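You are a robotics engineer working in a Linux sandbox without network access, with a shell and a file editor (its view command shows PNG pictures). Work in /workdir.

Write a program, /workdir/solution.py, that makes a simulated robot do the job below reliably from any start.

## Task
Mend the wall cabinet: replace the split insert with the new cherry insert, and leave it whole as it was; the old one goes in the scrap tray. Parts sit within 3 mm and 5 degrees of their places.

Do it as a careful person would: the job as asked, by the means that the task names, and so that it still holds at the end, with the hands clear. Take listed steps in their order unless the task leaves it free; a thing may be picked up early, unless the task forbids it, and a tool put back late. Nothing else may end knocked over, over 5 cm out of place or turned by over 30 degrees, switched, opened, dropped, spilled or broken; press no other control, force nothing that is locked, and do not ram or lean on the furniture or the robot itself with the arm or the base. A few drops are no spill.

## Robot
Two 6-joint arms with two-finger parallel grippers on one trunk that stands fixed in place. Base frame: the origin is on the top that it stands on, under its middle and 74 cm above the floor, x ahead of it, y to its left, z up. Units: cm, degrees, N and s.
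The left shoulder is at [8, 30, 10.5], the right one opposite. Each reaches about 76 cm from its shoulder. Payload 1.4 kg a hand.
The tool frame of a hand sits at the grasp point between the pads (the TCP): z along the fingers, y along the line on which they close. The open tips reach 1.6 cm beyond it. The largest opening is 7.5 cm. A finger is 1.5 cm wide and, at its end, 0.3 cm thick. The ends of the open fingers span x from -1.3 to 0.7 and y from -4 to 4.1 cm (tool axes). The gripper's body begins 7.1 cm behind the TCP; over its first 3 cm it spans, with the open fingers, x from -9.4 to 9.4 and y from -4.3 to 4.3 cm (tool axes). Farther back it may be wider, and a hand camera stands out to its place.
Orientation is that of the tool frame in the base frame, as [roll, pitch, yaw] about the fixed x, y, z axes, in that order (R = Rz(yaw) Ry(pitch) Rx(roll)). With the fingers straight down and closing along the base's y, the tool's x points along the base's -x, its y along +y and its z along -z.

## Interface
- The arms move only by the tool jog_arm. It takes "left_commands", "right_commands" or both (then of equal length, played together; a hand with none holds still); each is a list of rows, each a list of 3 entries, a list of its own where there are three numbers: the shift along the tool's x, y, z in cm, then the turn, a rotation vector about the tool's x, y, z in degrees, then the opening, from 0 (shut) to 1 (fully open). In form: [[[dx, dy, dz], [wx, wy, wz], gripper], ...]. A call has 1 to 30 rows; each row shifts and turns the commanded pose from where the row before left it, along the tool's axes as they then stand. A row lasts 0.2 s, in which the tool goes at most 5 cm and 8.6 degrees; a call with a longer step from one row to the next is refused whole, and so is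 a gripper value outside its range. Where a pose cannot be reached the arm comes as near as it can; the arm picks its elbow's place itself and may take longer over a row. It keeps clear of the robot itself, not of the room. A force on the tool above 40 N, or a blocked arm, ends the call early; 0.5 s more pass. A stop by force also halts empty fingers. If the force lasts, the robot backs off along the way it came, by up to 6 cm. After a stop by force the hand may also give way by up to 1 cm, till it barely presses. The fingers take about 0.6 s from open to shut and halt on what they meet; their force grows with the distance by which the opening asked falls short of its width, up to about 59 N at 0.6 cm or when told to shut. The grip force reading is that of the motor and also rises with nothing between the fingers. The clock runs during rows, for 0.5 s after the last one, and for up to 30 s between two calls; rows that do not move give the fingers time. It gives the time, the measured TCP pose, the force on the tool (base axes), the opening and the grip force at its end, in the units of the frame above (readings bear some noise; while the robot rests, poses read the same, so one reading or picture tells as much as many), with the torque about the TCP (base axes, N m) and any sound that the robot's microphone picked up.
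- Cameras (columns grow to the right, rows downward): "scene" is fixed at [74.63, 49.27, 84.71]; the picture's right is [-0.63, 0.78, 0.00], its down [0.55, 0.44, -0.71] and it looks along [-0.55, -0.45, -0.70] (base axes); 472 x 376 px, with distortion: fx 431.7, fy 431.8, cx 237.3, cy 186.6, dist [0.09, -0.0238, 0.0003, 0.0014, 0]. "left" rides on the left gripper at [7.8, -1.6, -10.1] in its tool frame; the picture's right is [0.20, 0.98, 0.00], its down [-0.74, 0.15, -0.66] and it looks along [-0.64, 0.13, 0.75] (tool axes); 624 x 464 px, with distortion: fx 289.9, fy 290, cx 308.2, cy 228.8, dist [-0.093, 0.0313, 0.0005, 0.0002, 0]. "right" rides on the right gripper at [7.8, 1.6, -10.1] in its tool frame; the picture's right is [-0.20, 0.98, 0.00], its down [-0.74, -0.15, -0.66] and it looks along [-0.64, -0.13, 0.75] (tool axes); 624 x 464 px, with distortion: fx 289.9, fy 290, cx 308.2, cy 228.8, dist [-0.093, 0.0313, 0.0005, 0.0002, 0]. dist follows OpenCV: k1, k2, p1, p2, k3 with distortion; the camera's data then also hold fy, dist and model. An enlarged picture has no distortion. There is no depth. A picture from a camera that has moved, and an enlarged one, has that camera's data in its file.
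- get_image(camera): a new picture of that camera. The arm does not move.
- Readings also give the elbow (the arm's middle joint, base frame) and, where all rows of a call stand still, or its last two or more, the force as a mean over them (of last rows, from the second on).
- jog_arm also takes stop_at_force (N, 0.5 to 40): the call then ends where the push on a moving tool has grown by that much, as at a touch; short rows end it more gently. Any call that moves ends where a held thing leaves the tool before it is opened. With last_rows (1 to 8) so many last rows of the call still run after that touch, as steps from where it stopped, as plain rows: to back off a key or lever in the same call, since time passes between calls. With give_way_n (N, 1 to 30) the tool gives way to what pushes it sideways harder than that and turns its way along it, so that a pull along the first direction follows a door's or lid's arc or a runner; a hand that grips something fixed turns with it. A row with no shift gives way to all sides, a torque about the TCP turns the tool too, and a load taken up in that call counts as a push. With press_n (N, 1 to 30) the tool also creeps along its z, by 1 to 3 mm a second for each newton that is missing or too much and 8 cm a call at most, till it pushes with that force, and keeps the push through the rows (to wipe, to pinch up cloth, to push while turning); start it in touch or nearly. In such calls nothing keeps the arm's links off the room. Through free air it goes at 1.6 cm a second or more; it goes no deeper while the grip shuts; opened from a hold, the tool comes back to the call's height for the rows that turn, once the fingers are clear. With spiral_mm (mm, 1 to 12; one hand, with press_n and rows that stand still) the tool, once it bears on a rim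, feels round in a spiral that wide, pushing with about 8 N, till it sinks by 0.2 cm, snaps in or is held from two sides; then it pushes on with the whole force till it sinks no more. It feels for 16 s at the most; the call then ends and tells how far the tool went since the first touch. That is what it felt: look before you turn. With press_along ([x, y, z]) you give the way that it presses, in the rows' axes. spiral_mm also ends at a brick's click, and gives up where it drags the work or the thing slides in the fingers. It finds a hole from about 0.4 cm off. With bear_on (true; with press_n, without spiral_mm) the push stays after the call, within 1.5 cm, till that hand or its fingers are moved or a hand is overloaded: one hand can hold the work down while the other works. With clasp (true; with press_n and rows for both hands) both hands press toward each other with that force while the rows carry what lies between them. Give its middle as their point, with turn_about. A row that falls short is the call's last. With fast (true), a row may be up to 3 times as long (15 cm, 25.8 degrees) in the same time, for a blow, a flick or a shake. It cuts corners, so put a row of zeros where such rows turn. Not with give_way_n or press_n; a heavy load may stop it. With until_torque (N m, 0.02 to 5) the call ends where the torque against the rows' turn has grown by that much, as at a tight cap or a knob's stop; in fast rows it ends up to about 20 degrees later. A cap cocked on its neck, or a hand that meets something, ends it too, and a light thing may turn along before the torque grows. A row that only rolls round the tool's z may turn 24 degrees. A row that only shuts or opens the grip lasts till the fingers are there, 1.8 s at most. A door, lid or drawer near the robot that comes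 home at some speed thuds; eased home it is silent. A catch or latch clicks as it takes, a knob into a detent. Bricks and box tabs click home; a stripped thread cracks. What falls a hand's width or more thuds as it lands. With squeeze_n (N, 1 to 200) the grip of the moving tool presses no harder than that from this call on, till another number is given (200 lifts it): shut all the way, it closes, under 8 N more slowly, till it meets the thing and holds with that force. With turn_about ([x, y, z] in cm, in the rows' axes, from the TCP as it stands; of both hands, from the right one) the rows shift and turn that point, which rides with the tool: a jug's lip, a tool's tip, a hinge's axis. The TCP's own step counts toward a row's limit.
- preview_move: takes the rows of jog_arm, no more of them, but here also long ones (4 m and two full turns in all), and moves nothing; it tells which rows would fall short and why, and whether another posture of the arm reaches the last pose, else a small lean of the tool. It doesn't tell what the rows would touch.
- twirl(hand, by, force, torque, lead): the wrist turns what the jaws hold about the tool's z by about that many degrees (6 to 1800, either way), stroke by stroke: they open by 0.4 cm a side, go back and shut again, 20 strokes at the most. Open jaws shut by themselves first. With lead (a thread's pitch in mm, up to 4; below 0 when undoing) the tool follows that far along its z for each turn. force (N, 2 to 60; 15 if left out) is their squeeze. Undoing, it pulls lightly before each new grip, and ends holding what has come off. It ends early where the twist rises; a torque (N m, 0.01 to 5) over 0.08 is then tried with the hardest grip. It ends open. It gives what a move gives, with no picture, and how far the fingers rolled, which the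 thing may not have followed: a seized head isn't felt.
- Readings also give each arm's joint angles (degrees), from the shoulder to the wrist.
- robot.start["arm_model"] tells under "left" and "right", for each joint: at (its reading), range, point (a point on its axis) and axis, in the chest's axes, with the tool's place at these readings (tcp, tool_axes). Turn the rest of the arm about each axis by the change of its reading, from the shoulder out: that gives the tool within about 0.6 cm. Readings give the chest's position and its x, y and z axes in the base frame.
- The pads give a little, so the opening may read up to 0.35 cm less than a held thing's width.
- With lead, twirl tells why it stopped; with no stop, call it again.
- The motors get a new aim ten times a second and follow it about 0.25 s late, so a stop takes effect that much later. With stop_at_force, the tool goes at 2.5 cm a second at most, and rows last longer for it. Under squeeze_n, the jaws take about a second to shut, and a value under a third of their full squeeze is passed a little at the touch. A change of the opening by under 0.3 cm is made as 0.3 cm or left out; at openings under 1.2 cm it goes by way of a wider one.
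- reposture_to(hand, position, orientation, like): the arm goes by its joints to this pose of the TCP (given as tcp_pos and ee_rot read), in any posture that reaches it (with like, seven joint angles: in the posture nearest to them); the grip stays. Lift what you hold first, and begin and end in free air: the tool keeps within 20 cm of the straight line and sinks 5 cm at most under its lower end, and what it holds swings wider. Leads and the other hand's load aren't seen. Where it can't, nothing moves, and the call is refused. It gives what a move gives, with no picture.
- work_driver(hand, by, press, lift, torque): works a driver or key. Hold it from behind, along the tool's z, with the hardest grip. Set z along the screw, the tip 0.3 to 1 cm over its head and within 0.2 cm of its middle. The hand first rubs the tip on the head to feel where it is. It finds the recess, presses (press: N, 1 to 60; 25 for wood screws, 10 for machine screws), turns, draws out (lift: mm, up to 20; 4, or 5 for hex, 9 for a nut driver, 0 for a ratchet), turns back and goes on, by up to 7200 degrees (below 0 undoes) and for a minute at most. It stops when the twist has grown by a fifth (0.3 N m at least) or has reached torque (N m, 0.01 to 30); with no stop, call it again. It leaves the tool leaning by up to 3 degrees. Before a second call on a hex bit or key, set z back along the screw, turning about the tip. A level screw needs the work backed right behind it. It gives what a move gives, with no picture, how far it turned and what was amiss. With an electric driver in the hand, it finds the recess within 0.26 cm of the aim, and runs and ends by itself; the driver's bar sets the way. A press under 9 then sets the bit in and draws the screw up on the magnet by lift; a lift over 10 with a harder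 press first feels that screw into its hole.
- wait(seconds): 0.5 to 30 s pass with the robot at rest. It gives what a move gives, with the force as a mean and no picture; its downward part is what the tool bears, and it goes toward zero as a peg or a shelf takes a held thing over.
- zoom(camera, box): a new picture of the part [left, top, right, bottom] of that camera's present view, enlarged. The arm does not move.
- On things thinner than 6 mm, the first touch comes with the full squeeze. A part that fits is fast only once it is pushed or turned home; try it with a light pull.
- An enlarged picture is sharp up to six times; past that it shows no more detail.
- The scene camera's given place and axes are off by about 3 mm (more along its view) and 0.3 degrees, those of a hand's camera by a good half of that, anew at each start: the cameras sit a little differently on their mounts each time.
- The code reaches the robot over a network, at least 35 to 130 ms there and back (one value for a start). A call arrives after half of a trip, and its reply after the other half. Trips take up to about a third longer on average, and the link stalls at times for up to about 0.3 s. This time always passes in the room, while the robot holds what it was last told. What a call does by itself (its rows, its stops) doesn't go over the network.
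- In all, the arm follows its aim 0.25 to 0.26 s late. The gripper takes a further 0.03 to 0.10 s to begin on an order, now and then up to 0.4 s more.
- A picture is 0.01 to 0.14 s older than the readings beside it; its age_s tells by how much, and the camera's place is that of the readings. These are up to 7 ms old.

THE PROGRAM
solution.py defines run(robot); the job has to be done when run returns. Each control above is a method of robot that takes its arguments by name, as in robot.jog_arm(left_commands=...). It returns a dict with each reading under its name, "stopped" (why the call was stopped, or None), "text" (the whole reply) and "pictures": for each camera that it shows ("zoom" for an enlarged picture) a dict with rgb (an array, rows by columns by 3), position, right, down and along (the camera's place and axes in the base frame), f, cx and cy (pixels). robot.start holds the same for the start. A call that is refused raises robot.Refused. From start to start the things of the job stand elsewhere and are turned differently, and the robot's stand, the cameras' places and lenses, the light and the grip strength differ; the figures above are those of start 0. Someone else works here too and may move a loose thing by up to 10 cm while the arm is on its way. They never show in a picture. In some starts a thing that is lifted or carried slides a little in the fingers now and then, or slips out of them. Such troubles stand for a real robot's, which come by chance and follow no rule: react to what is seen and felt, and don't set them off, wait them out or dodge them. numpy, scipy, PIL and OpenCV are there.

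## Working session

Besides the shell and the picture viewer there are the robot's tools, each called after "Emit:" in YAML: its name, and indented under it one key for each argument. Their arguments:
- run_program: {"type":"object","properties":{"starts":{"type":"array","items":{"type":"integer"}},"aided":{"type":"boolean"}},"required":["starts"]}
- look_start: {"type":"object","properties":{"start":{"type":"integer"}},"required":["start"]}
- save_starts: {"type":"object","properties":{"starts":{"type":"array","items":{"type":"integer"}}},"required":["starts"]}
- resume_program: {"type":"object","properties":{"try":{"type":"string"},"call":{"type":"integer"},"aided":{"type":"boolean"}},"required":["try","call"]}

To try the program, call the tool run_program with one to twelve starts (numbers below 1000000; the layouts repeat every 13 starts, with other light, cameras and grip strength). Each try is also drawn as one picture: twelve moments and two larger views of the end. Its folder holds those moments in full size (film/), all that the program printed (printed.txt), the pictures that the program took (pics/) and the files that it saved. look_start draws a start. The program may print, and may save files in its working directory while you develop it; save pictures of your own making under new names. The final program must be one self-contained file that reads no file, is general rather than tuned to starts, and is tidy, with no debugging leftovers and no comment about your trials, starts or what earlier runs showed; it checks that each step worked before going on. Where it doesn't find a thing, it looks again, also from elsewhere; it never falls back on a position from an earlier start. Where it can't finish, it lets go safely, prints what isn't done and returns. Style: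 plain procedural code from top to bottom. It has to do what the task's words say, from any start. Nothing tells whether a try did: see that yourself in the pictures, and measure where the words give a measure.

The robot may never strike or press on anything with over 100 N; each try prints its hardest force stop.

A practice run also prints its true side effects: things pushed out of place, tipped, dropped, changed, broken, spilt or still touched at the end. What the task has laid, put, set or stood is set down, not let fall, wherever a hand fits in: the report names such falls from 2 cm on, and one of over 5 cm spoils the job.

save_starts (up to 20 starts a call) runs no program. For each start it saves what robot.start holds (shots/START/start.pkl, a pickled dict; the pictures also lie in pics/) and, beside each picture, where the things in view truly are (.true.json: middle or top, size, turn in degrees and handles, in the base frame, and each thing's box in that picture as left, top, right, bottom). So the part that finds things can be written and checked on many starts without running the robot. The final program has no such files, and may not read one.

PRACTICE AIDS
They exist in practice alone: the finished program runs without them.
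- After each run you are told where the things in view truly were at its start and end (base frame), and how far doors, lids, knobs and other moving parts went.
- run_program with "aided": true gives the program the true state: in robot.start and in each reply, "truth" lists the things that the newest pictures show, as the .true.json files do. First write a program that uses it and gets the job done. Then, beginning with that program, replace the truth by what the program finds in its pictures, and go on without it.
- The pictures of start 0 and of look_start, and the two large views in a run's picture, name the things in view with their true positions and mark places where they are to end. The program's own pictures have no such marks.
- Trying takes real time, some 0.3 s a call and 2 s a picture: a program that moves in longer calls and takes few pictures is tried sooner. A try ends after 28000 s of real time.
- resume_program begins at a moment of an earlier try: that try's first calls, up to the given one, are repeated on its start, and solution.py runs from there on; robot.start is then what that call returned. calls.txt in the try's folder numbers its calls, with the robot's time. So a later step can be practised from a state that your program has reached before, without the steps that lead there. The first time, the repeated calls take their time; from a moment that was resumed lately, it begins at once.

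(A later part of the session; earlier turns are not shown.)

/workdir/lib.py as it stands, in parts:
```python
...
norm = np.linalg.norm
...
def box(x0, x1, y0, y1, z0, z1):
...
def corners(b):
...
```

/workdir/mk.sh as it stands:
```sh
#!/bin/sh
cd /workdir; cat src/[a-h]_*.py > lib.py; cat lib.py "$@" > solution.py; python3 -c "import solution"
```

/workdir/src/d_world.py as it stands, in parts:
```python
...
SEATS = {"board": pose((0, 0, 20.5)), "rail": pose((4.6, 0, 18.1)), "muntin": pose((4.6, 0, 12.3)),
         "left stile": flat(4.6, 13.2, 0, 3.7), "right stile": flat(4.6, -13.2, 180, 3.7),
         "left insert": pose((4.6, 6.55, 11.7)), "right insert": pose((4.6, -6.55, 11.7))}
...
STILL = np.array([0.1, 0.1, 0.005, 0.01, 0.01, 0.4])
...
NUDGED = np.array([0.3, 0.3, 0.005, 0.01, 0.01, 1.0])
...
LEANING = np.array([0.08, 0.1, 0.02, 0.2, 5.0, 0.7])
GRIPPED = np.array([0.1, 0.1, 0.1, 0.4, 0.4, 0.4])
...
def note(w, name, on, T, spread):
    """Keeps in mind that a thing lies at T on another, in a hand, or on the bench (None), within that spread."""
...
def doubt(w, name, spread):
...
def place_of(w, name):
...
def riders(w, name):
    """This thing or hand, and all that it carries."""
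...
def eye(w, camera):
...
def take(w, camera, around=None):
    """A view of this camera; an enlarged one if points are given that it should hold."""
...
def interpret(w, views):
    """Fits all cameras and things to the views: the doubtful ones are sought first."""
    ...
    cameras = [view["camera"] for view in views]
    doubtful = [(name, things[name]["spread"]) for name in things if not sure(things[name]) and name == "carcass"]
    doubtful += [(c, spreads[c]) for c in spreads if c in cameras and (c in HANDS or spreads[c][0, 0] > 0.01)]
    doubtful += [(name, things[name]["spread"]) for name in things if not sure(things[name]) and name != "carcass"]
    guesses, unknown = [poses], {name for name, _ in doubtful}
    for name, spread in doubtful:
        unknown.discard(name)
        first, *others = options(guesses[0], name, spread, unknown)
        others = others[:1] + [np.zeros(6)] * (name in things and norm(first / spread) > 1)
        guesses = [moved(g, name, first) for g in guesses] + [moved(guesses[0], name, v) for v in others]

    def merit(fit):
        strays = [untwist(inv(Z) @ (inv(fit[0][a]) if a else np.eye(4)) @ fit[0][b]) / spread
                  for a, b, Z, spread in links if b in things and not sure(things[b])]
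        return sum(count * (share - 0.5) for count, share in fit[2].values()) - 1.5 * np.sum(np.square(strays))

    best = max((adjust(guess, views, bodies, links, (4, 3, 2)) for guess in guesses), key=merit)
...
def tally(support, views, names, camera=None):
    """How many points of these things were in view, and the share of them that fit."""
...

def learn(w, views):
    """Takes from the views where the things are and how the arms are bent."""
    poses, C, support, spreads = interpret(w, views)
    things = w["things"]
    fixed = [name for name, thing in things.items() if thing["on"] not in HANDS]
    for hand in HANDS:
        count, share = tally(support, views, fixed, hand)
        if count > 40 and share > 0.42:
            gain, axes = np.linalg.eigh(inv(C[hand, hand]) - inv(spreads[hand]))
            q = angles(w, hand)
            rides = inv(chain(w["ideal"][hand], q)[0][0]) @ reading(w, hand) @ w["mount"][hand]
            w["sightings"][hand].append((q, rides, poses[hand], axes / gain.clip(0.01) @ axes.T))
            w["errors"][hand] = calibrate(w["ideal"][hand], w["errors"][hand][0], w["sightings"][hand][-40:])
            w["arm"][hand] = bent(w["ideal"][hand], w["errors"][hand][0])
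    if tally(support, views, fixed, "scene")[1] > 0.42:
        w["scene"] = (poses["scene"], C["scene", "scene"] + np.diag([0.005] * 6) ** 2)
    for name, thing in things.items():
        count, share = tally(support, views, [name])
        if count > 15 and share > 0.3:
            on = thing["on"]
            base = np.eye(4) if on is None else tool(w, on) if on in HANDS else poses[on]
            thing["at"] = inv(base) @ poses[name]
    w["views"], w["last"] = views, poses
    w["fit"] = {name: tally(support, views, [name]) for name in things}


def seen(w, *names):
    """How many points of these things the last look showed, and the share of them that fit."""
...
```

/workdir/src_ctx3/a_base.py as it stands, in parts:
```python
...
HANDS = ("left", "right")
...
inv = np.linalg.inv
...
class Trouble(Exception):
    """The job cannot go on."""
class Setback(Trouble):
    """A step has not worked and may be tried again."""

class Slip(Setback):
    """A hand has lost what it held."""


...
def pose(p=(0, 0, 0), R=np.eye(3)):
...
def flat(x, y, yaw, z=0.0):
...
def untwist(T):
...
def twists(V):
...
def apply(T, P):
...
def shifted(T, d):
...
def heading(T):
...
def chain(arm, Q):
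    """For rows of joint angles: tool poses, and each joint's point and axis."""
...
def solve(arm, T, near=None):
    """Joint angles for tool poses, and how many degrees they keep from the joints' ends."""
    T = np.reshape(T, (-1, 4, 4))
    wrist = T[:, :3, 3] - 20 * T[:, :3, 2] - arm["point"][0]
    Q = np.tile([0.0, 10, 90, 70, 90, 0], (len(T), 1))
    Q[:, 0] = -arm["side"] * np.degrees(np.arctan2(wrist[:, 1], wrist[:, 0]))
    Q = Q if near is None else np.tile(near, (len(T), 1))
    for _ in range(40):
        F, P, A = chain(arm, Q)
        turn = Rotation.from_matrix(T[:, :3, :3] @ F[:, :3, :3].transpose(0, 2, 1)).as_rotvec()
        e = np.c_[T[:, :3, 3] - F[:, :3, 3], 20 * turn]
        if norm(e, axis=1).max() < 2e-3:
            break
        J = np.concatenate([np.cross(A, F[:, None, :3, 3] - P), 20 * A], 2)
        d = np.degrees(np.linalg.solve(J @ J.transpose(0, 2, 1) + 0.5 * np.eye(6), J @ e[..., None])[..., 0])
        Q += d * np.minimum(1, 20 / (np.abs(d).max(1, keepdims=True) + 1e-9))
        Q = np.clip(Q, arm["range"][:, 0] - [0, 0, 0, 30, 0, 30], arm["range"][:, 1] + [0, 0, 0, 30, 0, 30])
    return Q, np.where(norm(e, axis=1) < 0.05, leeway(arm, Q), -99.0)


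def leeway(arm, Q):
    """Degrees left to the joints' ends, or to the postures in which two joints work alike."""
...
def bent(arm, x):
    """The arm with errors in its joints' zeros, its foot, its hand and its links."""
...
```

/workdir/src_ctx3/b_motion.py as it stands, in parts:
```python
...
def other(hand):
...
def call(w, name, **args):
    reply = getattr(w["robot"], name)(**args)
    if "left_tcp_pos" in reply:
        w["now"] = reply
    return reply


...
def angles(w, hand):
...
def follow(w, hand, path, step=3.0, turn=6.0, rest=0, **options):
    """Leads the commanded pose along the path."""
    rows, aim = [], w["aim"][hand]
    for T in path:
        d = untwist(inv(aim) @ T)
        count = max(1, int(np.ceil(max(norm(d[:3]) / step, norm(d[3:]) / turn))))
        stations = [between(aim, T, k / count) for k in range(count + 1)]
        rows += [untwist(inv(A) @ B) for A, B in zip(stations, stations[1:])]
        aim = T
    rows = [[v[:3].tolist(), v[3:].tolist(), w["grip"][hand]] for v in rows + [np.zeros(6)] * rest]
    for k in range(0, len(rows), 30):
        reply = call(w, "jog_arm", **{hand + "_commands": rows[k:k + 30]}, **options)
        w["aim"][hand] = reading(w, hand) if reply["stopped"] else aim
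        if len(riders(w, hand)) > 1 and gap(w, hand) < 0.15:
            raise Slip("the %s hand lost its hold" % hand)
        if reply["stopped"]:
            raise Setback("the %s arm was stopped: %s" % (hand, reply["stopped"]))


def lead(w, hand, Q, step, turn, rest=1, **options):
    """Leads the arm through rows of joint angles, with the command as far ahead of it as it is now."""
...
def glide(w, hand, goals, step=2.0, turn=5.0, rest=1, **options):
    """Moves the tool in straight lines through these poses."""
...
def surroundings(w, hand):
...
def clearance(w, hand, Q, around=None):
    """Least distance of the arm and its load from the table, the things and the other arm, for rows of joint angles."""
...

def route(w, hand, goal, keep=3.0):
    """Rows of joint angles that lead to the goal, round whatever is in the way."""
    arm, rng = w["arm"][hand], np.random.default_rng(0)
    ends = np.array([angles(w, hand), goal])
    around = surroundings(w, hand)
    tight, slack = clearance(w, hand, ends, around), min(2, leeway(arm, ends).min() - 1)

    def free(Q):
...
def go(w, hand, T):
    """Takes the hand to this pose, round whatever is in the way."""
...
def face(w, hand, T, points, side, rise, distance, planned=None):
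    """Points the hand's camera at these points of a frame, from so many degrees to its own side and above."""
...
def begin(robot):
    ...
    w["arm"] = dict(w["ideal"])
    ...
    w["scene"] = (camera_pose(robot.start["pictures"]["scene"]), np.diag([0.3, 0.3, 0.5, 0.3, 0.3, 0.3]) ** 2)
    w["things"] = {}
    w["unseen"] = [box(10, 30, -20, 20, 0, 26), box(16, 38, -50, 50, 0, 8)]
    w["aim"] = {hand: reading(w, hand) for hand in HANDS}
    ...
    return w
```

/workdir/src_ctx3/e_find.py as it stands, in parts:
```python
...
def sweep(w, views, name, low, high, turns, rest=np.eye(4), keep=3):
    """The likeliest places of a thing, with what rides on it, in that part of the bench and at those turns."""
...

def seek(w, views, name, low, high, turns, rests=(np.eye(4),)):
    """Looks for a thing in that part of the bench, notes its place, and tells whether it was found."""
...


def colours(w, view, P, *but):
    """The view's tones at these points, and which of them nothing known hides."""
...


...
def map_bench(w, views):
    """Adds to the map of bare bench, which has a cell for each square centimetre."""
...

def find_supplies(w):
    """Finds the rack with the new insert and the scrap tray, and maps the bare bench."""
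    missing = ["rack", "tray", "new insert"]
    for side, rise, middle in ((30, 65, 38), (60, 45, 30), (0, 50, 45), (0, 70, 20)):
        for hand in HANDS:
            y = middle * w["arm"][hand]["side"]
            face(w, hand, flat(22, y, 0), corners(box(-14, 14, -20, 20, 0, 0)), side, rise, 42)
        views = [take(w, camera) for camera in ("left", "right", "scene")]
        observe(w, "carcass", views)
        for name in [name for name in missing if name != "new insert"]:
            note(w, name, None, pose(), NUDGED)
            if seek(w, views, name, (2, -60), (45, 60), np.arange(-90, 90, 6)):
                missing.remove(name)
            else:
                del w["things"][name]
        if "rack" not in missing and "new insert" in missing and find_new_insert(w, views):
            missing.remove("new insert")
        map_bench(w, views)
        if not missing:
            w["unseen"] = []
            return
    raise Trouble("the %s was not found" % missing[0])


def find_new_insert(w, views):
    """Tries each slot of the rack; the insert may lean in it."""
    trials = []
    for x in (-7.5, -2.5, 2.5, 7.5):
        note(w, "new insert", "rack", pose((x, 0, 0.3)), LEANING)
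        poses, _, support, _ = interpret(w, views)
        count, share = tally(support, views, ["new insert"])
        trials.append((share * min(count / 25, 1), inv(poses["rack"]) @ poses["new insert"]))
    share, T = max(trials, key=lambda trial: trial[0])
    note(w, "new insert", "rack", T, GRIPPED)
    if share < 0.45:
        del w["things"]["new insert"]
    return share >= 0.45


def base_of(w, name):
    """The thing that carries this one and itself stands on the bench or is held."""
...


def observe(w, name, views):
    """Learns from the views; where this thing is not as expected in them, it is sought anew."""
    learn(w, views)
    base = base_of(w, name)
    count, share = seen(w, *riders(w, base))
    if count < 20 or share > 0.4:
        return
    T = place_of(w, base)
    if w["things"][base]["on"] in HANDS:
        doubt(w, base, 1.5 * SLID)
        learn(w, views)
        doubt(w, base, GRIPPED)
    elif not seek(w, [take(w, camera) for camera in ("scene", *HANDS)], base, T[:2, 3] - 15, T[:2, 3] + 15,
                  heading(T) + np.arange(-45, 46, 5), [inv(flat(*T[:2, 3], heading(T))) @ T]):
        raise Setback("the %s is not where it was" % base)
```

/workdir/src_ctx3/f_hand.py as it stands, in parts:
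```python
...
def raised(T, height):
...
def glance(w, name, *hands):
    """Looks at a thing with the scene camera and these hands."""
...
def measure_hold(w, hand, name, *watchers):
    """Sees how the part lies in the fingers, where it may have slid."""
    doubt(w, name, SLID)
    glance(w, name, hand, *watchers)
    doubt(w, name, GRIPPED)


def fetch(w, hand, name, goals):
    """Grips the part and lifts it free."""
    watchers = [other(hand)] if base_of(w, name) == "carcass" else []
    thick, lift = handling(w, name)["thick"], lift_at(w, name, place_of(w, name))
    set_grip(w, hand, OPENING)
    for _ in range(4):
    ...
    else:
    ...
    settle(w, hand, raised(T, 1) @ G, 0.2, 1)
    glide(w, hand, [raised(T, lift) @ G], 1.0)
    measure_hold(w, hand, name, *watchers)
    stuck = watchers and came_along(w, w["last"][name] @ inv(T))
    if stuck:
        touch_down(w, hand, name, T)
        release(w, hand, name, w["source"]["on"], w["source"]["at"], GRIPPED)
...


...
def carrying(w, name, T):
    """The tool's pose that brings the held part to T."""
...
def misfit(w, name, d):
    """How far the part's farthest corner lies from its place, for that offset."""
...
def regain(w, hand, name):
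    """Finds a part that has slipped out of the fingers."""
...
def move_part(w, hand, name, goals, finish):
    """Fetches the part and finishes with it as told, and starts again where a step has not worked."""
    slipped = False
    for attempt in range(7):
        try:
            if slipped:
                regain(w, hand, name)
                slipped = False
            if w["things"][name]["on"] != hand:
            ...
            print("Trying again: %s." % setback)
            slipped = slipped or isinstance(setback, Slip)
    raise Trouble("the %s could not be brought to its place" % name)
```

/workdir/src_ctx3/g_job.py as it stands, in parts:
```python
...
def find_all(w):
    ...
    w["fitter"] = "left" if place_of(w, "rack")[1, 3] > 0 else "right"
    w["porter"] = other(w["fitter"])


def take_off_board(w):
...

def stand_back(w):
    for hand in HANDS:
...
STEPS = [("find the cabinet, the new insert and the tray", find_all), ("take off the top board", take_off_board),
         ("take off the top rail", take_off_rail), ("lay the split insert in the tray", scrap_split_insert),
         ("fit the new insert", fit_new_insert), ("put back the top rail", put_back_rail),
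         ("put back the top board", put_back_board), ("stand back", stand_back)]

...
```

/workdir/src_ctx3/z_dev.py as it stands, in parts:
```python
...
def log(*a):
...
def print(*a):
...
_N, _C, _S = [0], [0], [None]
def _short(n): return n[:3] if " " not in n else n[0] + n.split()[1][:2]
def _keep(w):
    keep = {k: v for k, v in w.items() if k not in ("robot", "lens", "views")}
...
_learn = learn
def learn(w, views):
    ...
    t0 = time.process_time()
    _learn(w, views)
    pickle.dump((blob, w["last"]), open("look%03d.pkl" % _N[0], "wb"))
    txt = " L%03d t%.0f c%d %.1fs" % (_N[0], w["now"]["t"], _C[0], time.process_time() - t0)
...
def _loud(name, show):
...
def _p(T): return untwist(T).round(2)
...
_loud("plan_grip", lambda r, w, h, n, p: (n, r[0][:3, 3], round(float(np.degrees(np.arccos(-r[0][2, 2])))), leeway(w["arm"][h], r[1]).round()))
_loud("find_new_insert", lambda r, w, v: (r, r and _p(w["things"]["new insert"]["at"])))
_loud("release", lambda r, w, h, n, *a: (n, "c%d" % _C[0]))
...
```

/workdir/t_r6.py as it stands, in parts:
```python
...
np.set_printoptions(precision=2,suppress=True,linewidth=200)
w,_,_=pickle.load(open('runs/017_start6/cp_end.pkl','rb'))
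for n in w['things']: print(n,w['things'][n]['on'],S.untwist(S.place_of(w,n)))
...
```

```bash
cd /workdir && python3 - <<'E'
p='src/d_world.py';s=open(p).read()
s=s.replace("others = others[:1] + [np.zeros(6)] * (name in things and norm(first / spread) > 1)","others = others[:1] + ([np.zeros(6)] if name in things and norm(first / spread) > 1 else [])")
open(p,'w').write(s)
E
./mk.sh src/z_dev.py; export OMP_NUM_THREADS=1 OPENBLAS_NUM_THREADS=1; (python3 t_hold.py 017_start8 017_start1 > /tmp/a.txt & python3 t_hold.py 017_start7 017_start5 > /tmp/b.txt; wait); cat /tmp/a.txt /tmp/b.txt | sed 's/017_start//; s/  */ /g'
```

```text
8 8 board [ 0.02 -0.05 -0.02 -0.32 0.03 -0.1 ] same 723/0.73 5.4s
8 9 board [-0.14 0.07 0.1 0.42 0.06 -0.14] [0. 0.04 0.11 0.4 0.4 0.02] 368/0.71 2.2s
8 12 rail [ 0.15 -0.1 -0.01 0.15 -0.16 -0.07] [ 0.15 -0.33 -0. 0.22 -0.2 -0.09] 411/0.69 5.6s
8 13 rail [ 0.05 -0.24 0.01 0.52 0.13 0.15] [ 0.05 -0. 0.01 0.53 0.16 0.16] 162/0.62 2.2s
8 17 left insert [-0.04 0.06 0.13 0.22 0.63 -0.22] same 238/0.71 4.5s
8 18 left insert [ 0.01 0.03 -0.17 -0.12 -0.45 0.07] same 178/0.77 2.1s
8 22 new insert [ 0.11 0.16 -2. 1.71 0.19 0.89] [ 0.03 -0. -0.18 -0.41 -0.45 -0.31] 138/0.73 2.6s
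1 8 board [ 0.1 0.08 -0.04 0.04 -0.46 0.13] same 742/0.79 4.9s
1 9 board [ 0.12 -0.07 0.08 0.17 0.25 -0.19] same 216/0.86 1.7s
1 12 rail [ 0.02 -0.13 0.03 0.27 0.17 -0.03] same 441/0.84 4.7s
1 13 rail [ 0.01 -0. 0.01 0.19 0.11 0.21] same 130/0.72 1.8s
1 17 left insert [-0.11 -0.01 0.1 0.19 -0.41 -0.39] same 311/0.86 4.6s
1 18 left insert [-0.03 -0.11 0.02 -0.36 0.1 0.05] same 213/0.75 2.0s
1 22 new insert [-0.07 0.14 -0.01 -0.26 -0.48 -0.23] same 151/0.88 2.6s
1 23 new insert [-0.06 -0.02 0.17 0.94 0.39 -0.16] same 280/0.90 4.1s
1 32 rail [ 0.05 0. -0.08 0.11 0.18 0.25] same 133/0.67 1.7s
1 33 rail [ 0.02 0.05 -0.01 -0.08 0.01 0. ] same 458/0.87 4.6s
1 39 rail [-0.02 0.05 -0.06 -0.04 0.32 0.12] same 454/0.87 4.5s
1 49 board [ 0.1 -0. -0.02 -0.03 -0.08 -0.02] same 198/0.91 1.8s
1 50 board [ 0.03 -0.19 -0.03 0.08 0.11 0.19] same 692/0.84 4.8s
7 8 board [-0.02 -0.02 0.02 -0.58 -0.33 -0.18] same 684/0.75 5.5s
7 9 board [ 0.04 -0.03 0.1 0.07 -0.15 -0.07] same 218/0.89 1.8s
7 12 rail [ 0.02 -0.01 0.06 0.18 0.08 0.08] same 444/0.83 4.8s
7 13 rail [ 0.02 0. -0.02 0.17 -0.06 0.02] same 123/0.68 1.7s
7 17 left insert [-0.08 -0.01 0.02 0.02 0.14 -0.38] same 326/0.91 4.5s
7 18 left insert [ 0.02 -0.26 -0. -0.61 0.53 -0.03] [ 0.02 -0.14 0.01 -0.52 0.28 -0.01] 222/0.71 2.1s
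7 22 new insert [ 0.01 0.11 -0.26 -2.41 -0.67 -0.05] same 159/0.85 2.7s
7 23 new insert [-0.07 0.06 0.49 2.67 0.8 -0.04] same 314/0.87 4.8s
7 31 rail [-0.03 0. -1.12 0.14 -0.11 -0.08] same 128/0.69 1.9s
7 32 rail [ 0.01 -0.02 0.04 -0. 0.34 0.04] same 491/0.86 4.7s
7 40 board [ 0.05 0.02 0.04 -0.01 -0.06 0.06] same 200/0.90 1.7s
7 41 board [ 0.04 -0.28 -0.01 0.04 -0.08 -0.08] same 739/0.76 4.7s
5 8 board [-0.05 0.14 -0.03 -0.3 -0.38 0.09] same 773/0.81 5.1s
5 9 board [ 0.2 0.13 0.1 0.08 -0.19 -0.33] same 380/0.82 1.9s
5 12 rail [-0.01 -0.1 0.08 0.01 0.58 0.06] same 469/0.83 4.6s
5 13 rail [ 0.01 -0.02 -0.09 0.05 -0.23 -0.07] same 176/0.72 1.9s
5 17 left insert [-0.08 0.01 0.09 -0.25 0.12 -0.16] same 211/0.80 4.5s
5 18 left insert [ 0.04 -0.18 -0.12 -0.19 0.12 -0.1 ] same 165/0.84 1.9s
5 22 new insert [-0.03 0.02 0.13 0.66 -0.22 -0.29] same 171/0.89 2.2s
5 23 new insert [-0.04 0.2 0.11 0.22 0.13 0.06] same 196/0.82 4.3s
5 30 rail [ 0.03 -0.08 0. 0.12 0.12 -0.05] same 167/0.72 1.7s
5 31 rail [-0.05 0.11 -0.14 4.2 0.77 0.27] same 405/0.80 4.6s
5 41 board [ 0.07 0.02 -0.02 -0.01 -0.27 -0.18] same 364/0.84 2.1s
5 42 board [-0.05 -0.2 -0.35 1.26 -0.23 -0.08] [ 0. -0.31 -0.18 0.86 -0.16 0.15] 733/0.75 5.5s
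```

```bash
cd /workdir && python3 - <<'E'
def sub(p,old,new,cnt=1):
    s=open(p).read(); assert s.count(old)>=1,(p,old); open(p,'w').write(s.replace(old,new) if cnt==0 else s.replace(old,new,cnt))
def between(p,a,b,new):
    s=open(p).read(); i=s.index(a); j=s.index(b,i) if b else len(s); open(p,'w').write(s[:i]+new+s[j:])
A,B,D,E,F,G=['src/'+n for n in('a_base.py','b_motion.py','d_world.py','e_find.py','f_hand.py','g_job.py')]
sub(A,'Q = Q if near is None else np.tile(near, (len(T), 1))','Q = Q if near is None else near + 0 * Q')
sub(A,'''class Slip(Setback):
    """A hand has lost what it held."""''','''class Lost(Setback):
    """A part has left the fingers or the place where it was."""''')
sub(B,'raise Slip(','raise Lost(')
sub(B,'''    reply = getattr(w["robot"], name)(**args)
''','''    try:
        reply = getattr(w["robot"], name)(**args)
    except w["robot"].Refused as refusal:
        raise Setback("%s was refused: %s" % (name, refusal))
''')
between(B,'def route(','def go(','''def route(w, hand, goal, keep):
    """Rows of joint angles that lead to the goal and keep that far from whatever is in the way, if there are any."""
    arm, rng = w["arm"][hand], w["chance"]
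    ends = np.array([angles(w, hand), goal])
    around = surroundings(w, hand)
    tight, slack = clearance(w, hand, ends, around), min(2, leeway(arm, ends).min() - 1)

    def free(Q):
        need = (tight - 0.3 + 0.08 * np.abs(Q[:, None] - ends).max(2)).min(1)
        return (leeway(arm, Q) > slack) & (clearance(w, hand, Q, around) >= np.minimum(keep, need))

    def line(a, b):
        return np.linspace(a, b, int(np.abs(b - a).max() / 2.5) + 2)[1:]

    if free(line(*ends)).all():
        return line(*ends)
    t = np.clip(rng.uniform(-0.2, 1.2, (1200, 1)) + 0.25 * rng.normal(size=(1200, 6)), 0, 1)
    nodes = ends[0] + t * (ends[1] - ends[0])
    lifts = twists(rng.uniform((-6, -6, 0, 0, 0, 0), (6, 6, 22, 0, 0, 0), (400, 6)))
    nodes[::3] = solve(arm, lifts @ chain(arm, nodes[::3])[0], nodes[::3])[0]
    nodes += rng.normal(size=(1200, 6)) * rng.uniform(2, 30, (1200, 1)) * (np.arange(1200)[:, None] % 3 > 0)
    nodes = np.r_[ends, nodes[free(nodes)][:350]]
    length = norm((nodes[:, None] - nodes) * [1, 1, 1, 1, 0.7, 0.5], axis=2)
    length, checked = 8 + length + length ** 2 / 300, set()
    while len(checked) < 1200:
        before = dijkstra(length, indices=1, return_predecessors=True)[1]
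        if before[0] < 0:
            break
        legs = [(0, before[0])]
        while legs[-1][1] != 1:
            legs.append((legs[-1][1], before[legs[-1][1]]))
        for a, b in set(legs) - checked:
            checked.add((a, b))
            if not free(line(nodes[a], nodes[b])).all():
                length[a, b] = length[b, a] = 0
                length[[a, b]] *= 1.05
                length[:, [a, b]] *= 1.05
        if all(length[a, b] for a, b in legs):
            return np.vstack([line(nodes[a], nodes[b]) for a, b in legs])
    return None


def travel(w, hand, goal):
    """Takes the hand to these joint angles, the slower the narrower the way is."""
    for keep in (3.0, 2.4, 1.8, 1.2):
        Q = route(w, hand, goal, keep)
        if Q is not None:
            step = keep * (0.83 if len(riders(w, hand)) > 1 else 1.33)
            return lead(w, hand, Q, step, 2 * step)
    raise Setback("no free way for the %s arm" % hand)


''')
sub(B,'''    w["things"] = {}
''','''    w["things"], w["chance"] = {}, np.random.default_rng(0)
''')
sub(D,'''def learn(w, views):
    """Takes from the views where the things are and how the arms are bent."""
    poses, C, support, spreads = interpret(w, views)
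''','''def learn(w, views, fit=None):
    """Takes from the views where the things are and how the arms are bent."""
    poses, C, support, spreads = fit or interpret(w, views)
''')
between(E,'def seek(','def colours(','''def seek(w, views, name, low, high, turns, rests=(np.eye(4),), least=0.48):
    """Looks for a thing in that part of the bench, notes its place, and tells whether it was found."""
    before, trials = w["things"][name], []
    guesses = [guess for rest in rests for guess in sweep(w, views, name, low, high, turns, rest)]
    guesses.sort(key=lambda guess: -guess[0])
    for score, T in guesses[:3]:
        if score > guesses[0][0] - 0.06:
            note(w, name, None, T, NUDGED)
            fit = interpret(w, views)
            count, share = tally(fit[2], views, riders(w, name))
            trials.append((share * min(count / 40, 1), fit))
    share, fit = max(trials, key=lambda trial: trial[0])
    w["things"][name] = before
    if share > least:
        note(w, name, None, fit[0][name], STILL)
        learn(w, views, fit)
    return share > least


''')
between(E,'def find_supplies(','def base_of(','''def find_supplies(w):
    """Finds the rack and the scrap tray, and maps the bare bench."""
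    missing = ["rack", "tray"]
    for side, rise, middle in ((30, 65, 38), (60, 45, 30), (0, 50, 45), (0, 70, 20)):
        for hand in HANDS:
            y = middle * w["arm"][hand]["side"]
            face(w, hand, flat(22, y, 0), corners(box(-14, 14, -20, 20, 0, 0)), side, rise, 42)
        views = [take(w, camera) for camera in ("left", "right", "scene")]
        observe(w, "carcass", views)
        for name in list(missing):
            note(w, name, None, pose(), NUDGED)
            if seek(w, views, name, (2, -60), (45, 60), np.arange(-90, 90, 6)):
                missing.remove(name)
            else:
                del w["things"][name]
        map_bench(w, views)
        if not missing:
            return
    raise Trouble("the %s was not found" % missing[0])


def find_new_insert(w, hand):
    """Looks at the rack from aslant and tries each of its slots; the insert may lean in it."""
    room = corners(box(-9, 9, -7, 7, 0, 7.5))
    for side, rise in ((35, 40), (0, 50), (-35, 40), (140, 55)):
        face(w, hand, place_of(w, "rack"), room, side, rise, 30)
        views = [take(w, hand), take(w, "scene", apply(place_of(w, "rack"), 1.4 * room))]
        observe(w, "rack", views)
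        trials = []
        for x in (-7.5, -2.5, 2.5, 7.5):
            note(w, "new insert", "rack", pose((x, 0, 0.3)), LEANING)
            fit = interpret(w, views)
            count, share = tally(fit[2], views, ["new insert"])
            trials.append((share * min(count / 60, 1), fit))
        (second, _), (best, fit) = sorted(trials, key=lambda trial: trial[0])[-2:]
        if best > max(0.45, second + 0.1):
            learn(w, views, fit)
            doubt(w, "new insert", GRIPPED)
            w["unseen"] = []
            return
        del w["things"]["new insert"]
    raise Trouble("the new insert was not found")


''')
between(E,'def observe(',None,'''def observe(w, name, views):
    """Learns from the views; where this thing does not fit them well, it is sought round about."""
    base, fit = base_of(w, name), interpret(w, views)
    count, share = tally(fit[2], views, riders(w, base))
    if count > 20 and share < 0.6 and w["things"][base]["on"] is None:
        T = place_of(w, base)
        rest = inv(flat(*T[:2, 3], heading(T))) @ T
        if seek(w, views + [take(w, "scene")], base, T[:2, 3] - 15, T[:2, 3] + 15, heading(T) + np.arange(-45, 46, 5),
                [rest], max(share + 0.08, 0.48)):
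            return
        if share < 0.3:
            raise Lost("the %s is not where it was" % base)
    learn(w, views, fit)
''')
sub(F,'''        glance(w, name, hand, *watchers)
        if norm(untwist''','''        glance(w, name, hand, *watchers)
        if seen(w, name)[0] > 30 and seen(w, name)[1] < 0.3:
            raise Lost("the %s is not where it was" % name)
        if norm(untwist''')
sub(F,'''    watchers = [other(hand)] if base_of(w, name) == "carcass" else []
''','''    watchers = [other(hand)] if base_of(w, name) == "carcass" else []
    w["source"] = dict(w["things"][name])
''')
sub(F,'''    glide(w, hand, [raised(T, lift) @ G], 1.0)
    measure_hold(w, hand, name, *watchers)
''','''    glide(w, hand, [raised(T, lift) @ G], 1.0)
    doubt(w, "carcass", NUDGED if watchers else STILL)
    measure_hold(w, hand, name, *watchers)
    doubt(w, "carcass", STILL)
''')
sub(F,'''    slipped = False
    for attempt in range(7):
        try:
            if slipped:
                regain(w, hand, name)
                slipped = False''','''    lost = False
    for _ in range(7):
        try:
            if lost:
                regain(w, hand, name)
                lost = False''')
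sub(F,'slipped = slipped or isinstance(setback, Slip)','lost = lost or isinstance(setback, Lost)')
sub(G,'''    w["porter"] = other(w["fitter"])
''','''    w["porter"] = other(w["fitter"])
    find_new_insert(w, w["fitter"])
''')
between(G,'def stand_back(','STEPS =','''def inspect(w):
    """Takes the hands away and sees that every part of the cabinet sits in its place."""
    for hand in HANDS:
        face(w, hand, place_of(w, "carcass"), corners(box(-6, 6, -16, 16, 8, 22)), 35, 30, 34)
    seats = dict(SEATS, **{"new insert": SEATS[w["split"]]})
    parts = riders(w, "carcass")[1:]
    for name in parts:
        doubt(w, name, GRIPPED)
    glance(w, "carcass", *HANDS)
    for name in parts:
        count, share = seen(w, name)
        if misfit(w, name, untwist(inv(seats[name]) @ w["things"][name]["at"])) > 0.35 or count > 30 and share < 0.3:
            raise Trouble("the %s is not seen in its place" % name)


''')
sub(G,'("stand back", stand_back)','("see that the cabinet is whole", inspect)')
Z='src/z_dev.py'
sub(Z,'def learn(w, views):','def learn(w, views, fit=None):')
sub(Z,'    _learn(w, views)\n','    fit = fit or interpret(w, views); _S[0] = fit[2]; _learn(w, views, fit)\n')
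sub(Z,'_loud("find_new_insert", lambda r, w, v: (r, r and _p(w["things"]["new insert"]["at"])))','_loud("find_new_insert", lambda r, w, v: _p(w["things"]["new insert"]["at"]))\n_loud("inspect", lambda r, w: {_short(n): round(float(misfit(w, n, untwist(inv(SEATS.get(n, SEATS[w["split"]])) @ w["things"][n]["at"]))), 2) for n in riders(w, "carcass")[1:]})\nSTEPS[-1] = (STEPS[-1][0], inspect)')
sub(Z,'''def _keep(w):''','''_route = route
def route(w, hand, goal, keep):
    Q = _route(w, hand, goal, keep)
    if Q is None: log("   no route at keep", keep)
    return Q
def _keep(w):''')
E
./mk.sh src/z_dev.py; cat > t_r6b.py <<'E'
exec(open('t_r6.py').read().split("for n in w")[0])
hand='right';w['chance']=np.random.default_rng(0)
T=S.shifted(S.carrying(w,'board',S.flat(15,-51,-90)),(0,0,4))
Q,m=S.solve(w['arm'][hand],T)
for keep in (3,3,3,3,2.4,2.4,2.4,1.8):
    t=time.time();P=S.route(w,hand,Q[0],keep);print(keep,P is not None and (len(P),S.clearance(w,hand,P).min()),time.time()-t)
E
python3 t_r6b.py; for r in runs/017*; do grep -o "car[0-9]*/[0-9.]*" $r/log.txt | cut -d/ -f2 | sort -n | head -5 | tr '\n' ' '; echo; done
```

```text
3 False 1.0101189613342285
3 False 2.179732084274292
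3 (98, np.float64(2.500281974547401)) 1.566462516784668
3 False 1.7898569107055664
2.4 (61, np.float64(2.4176173041192577)) 0.6750855445861816
2.4 (83, np.float64(2.411264848164093)) 1.5781364440917969
2.4 (99, np.float64(2.500281974547401)) 2.70953106880188
1.8 (64, np.float64(1.9486793393582722)) 0.8650133609771729
0.47 0.54 0.69 0.72 0.74 
0.74 0.74 0.74 0.75 0.75 
0.76 0.77 0.78 0.78 0.79 
0.72 0.73 0.74 0.78 0.79 
0.10 0.21 0.22 0.44 0.61 
0.66 0.69 0.70 0.72 0.72 
```

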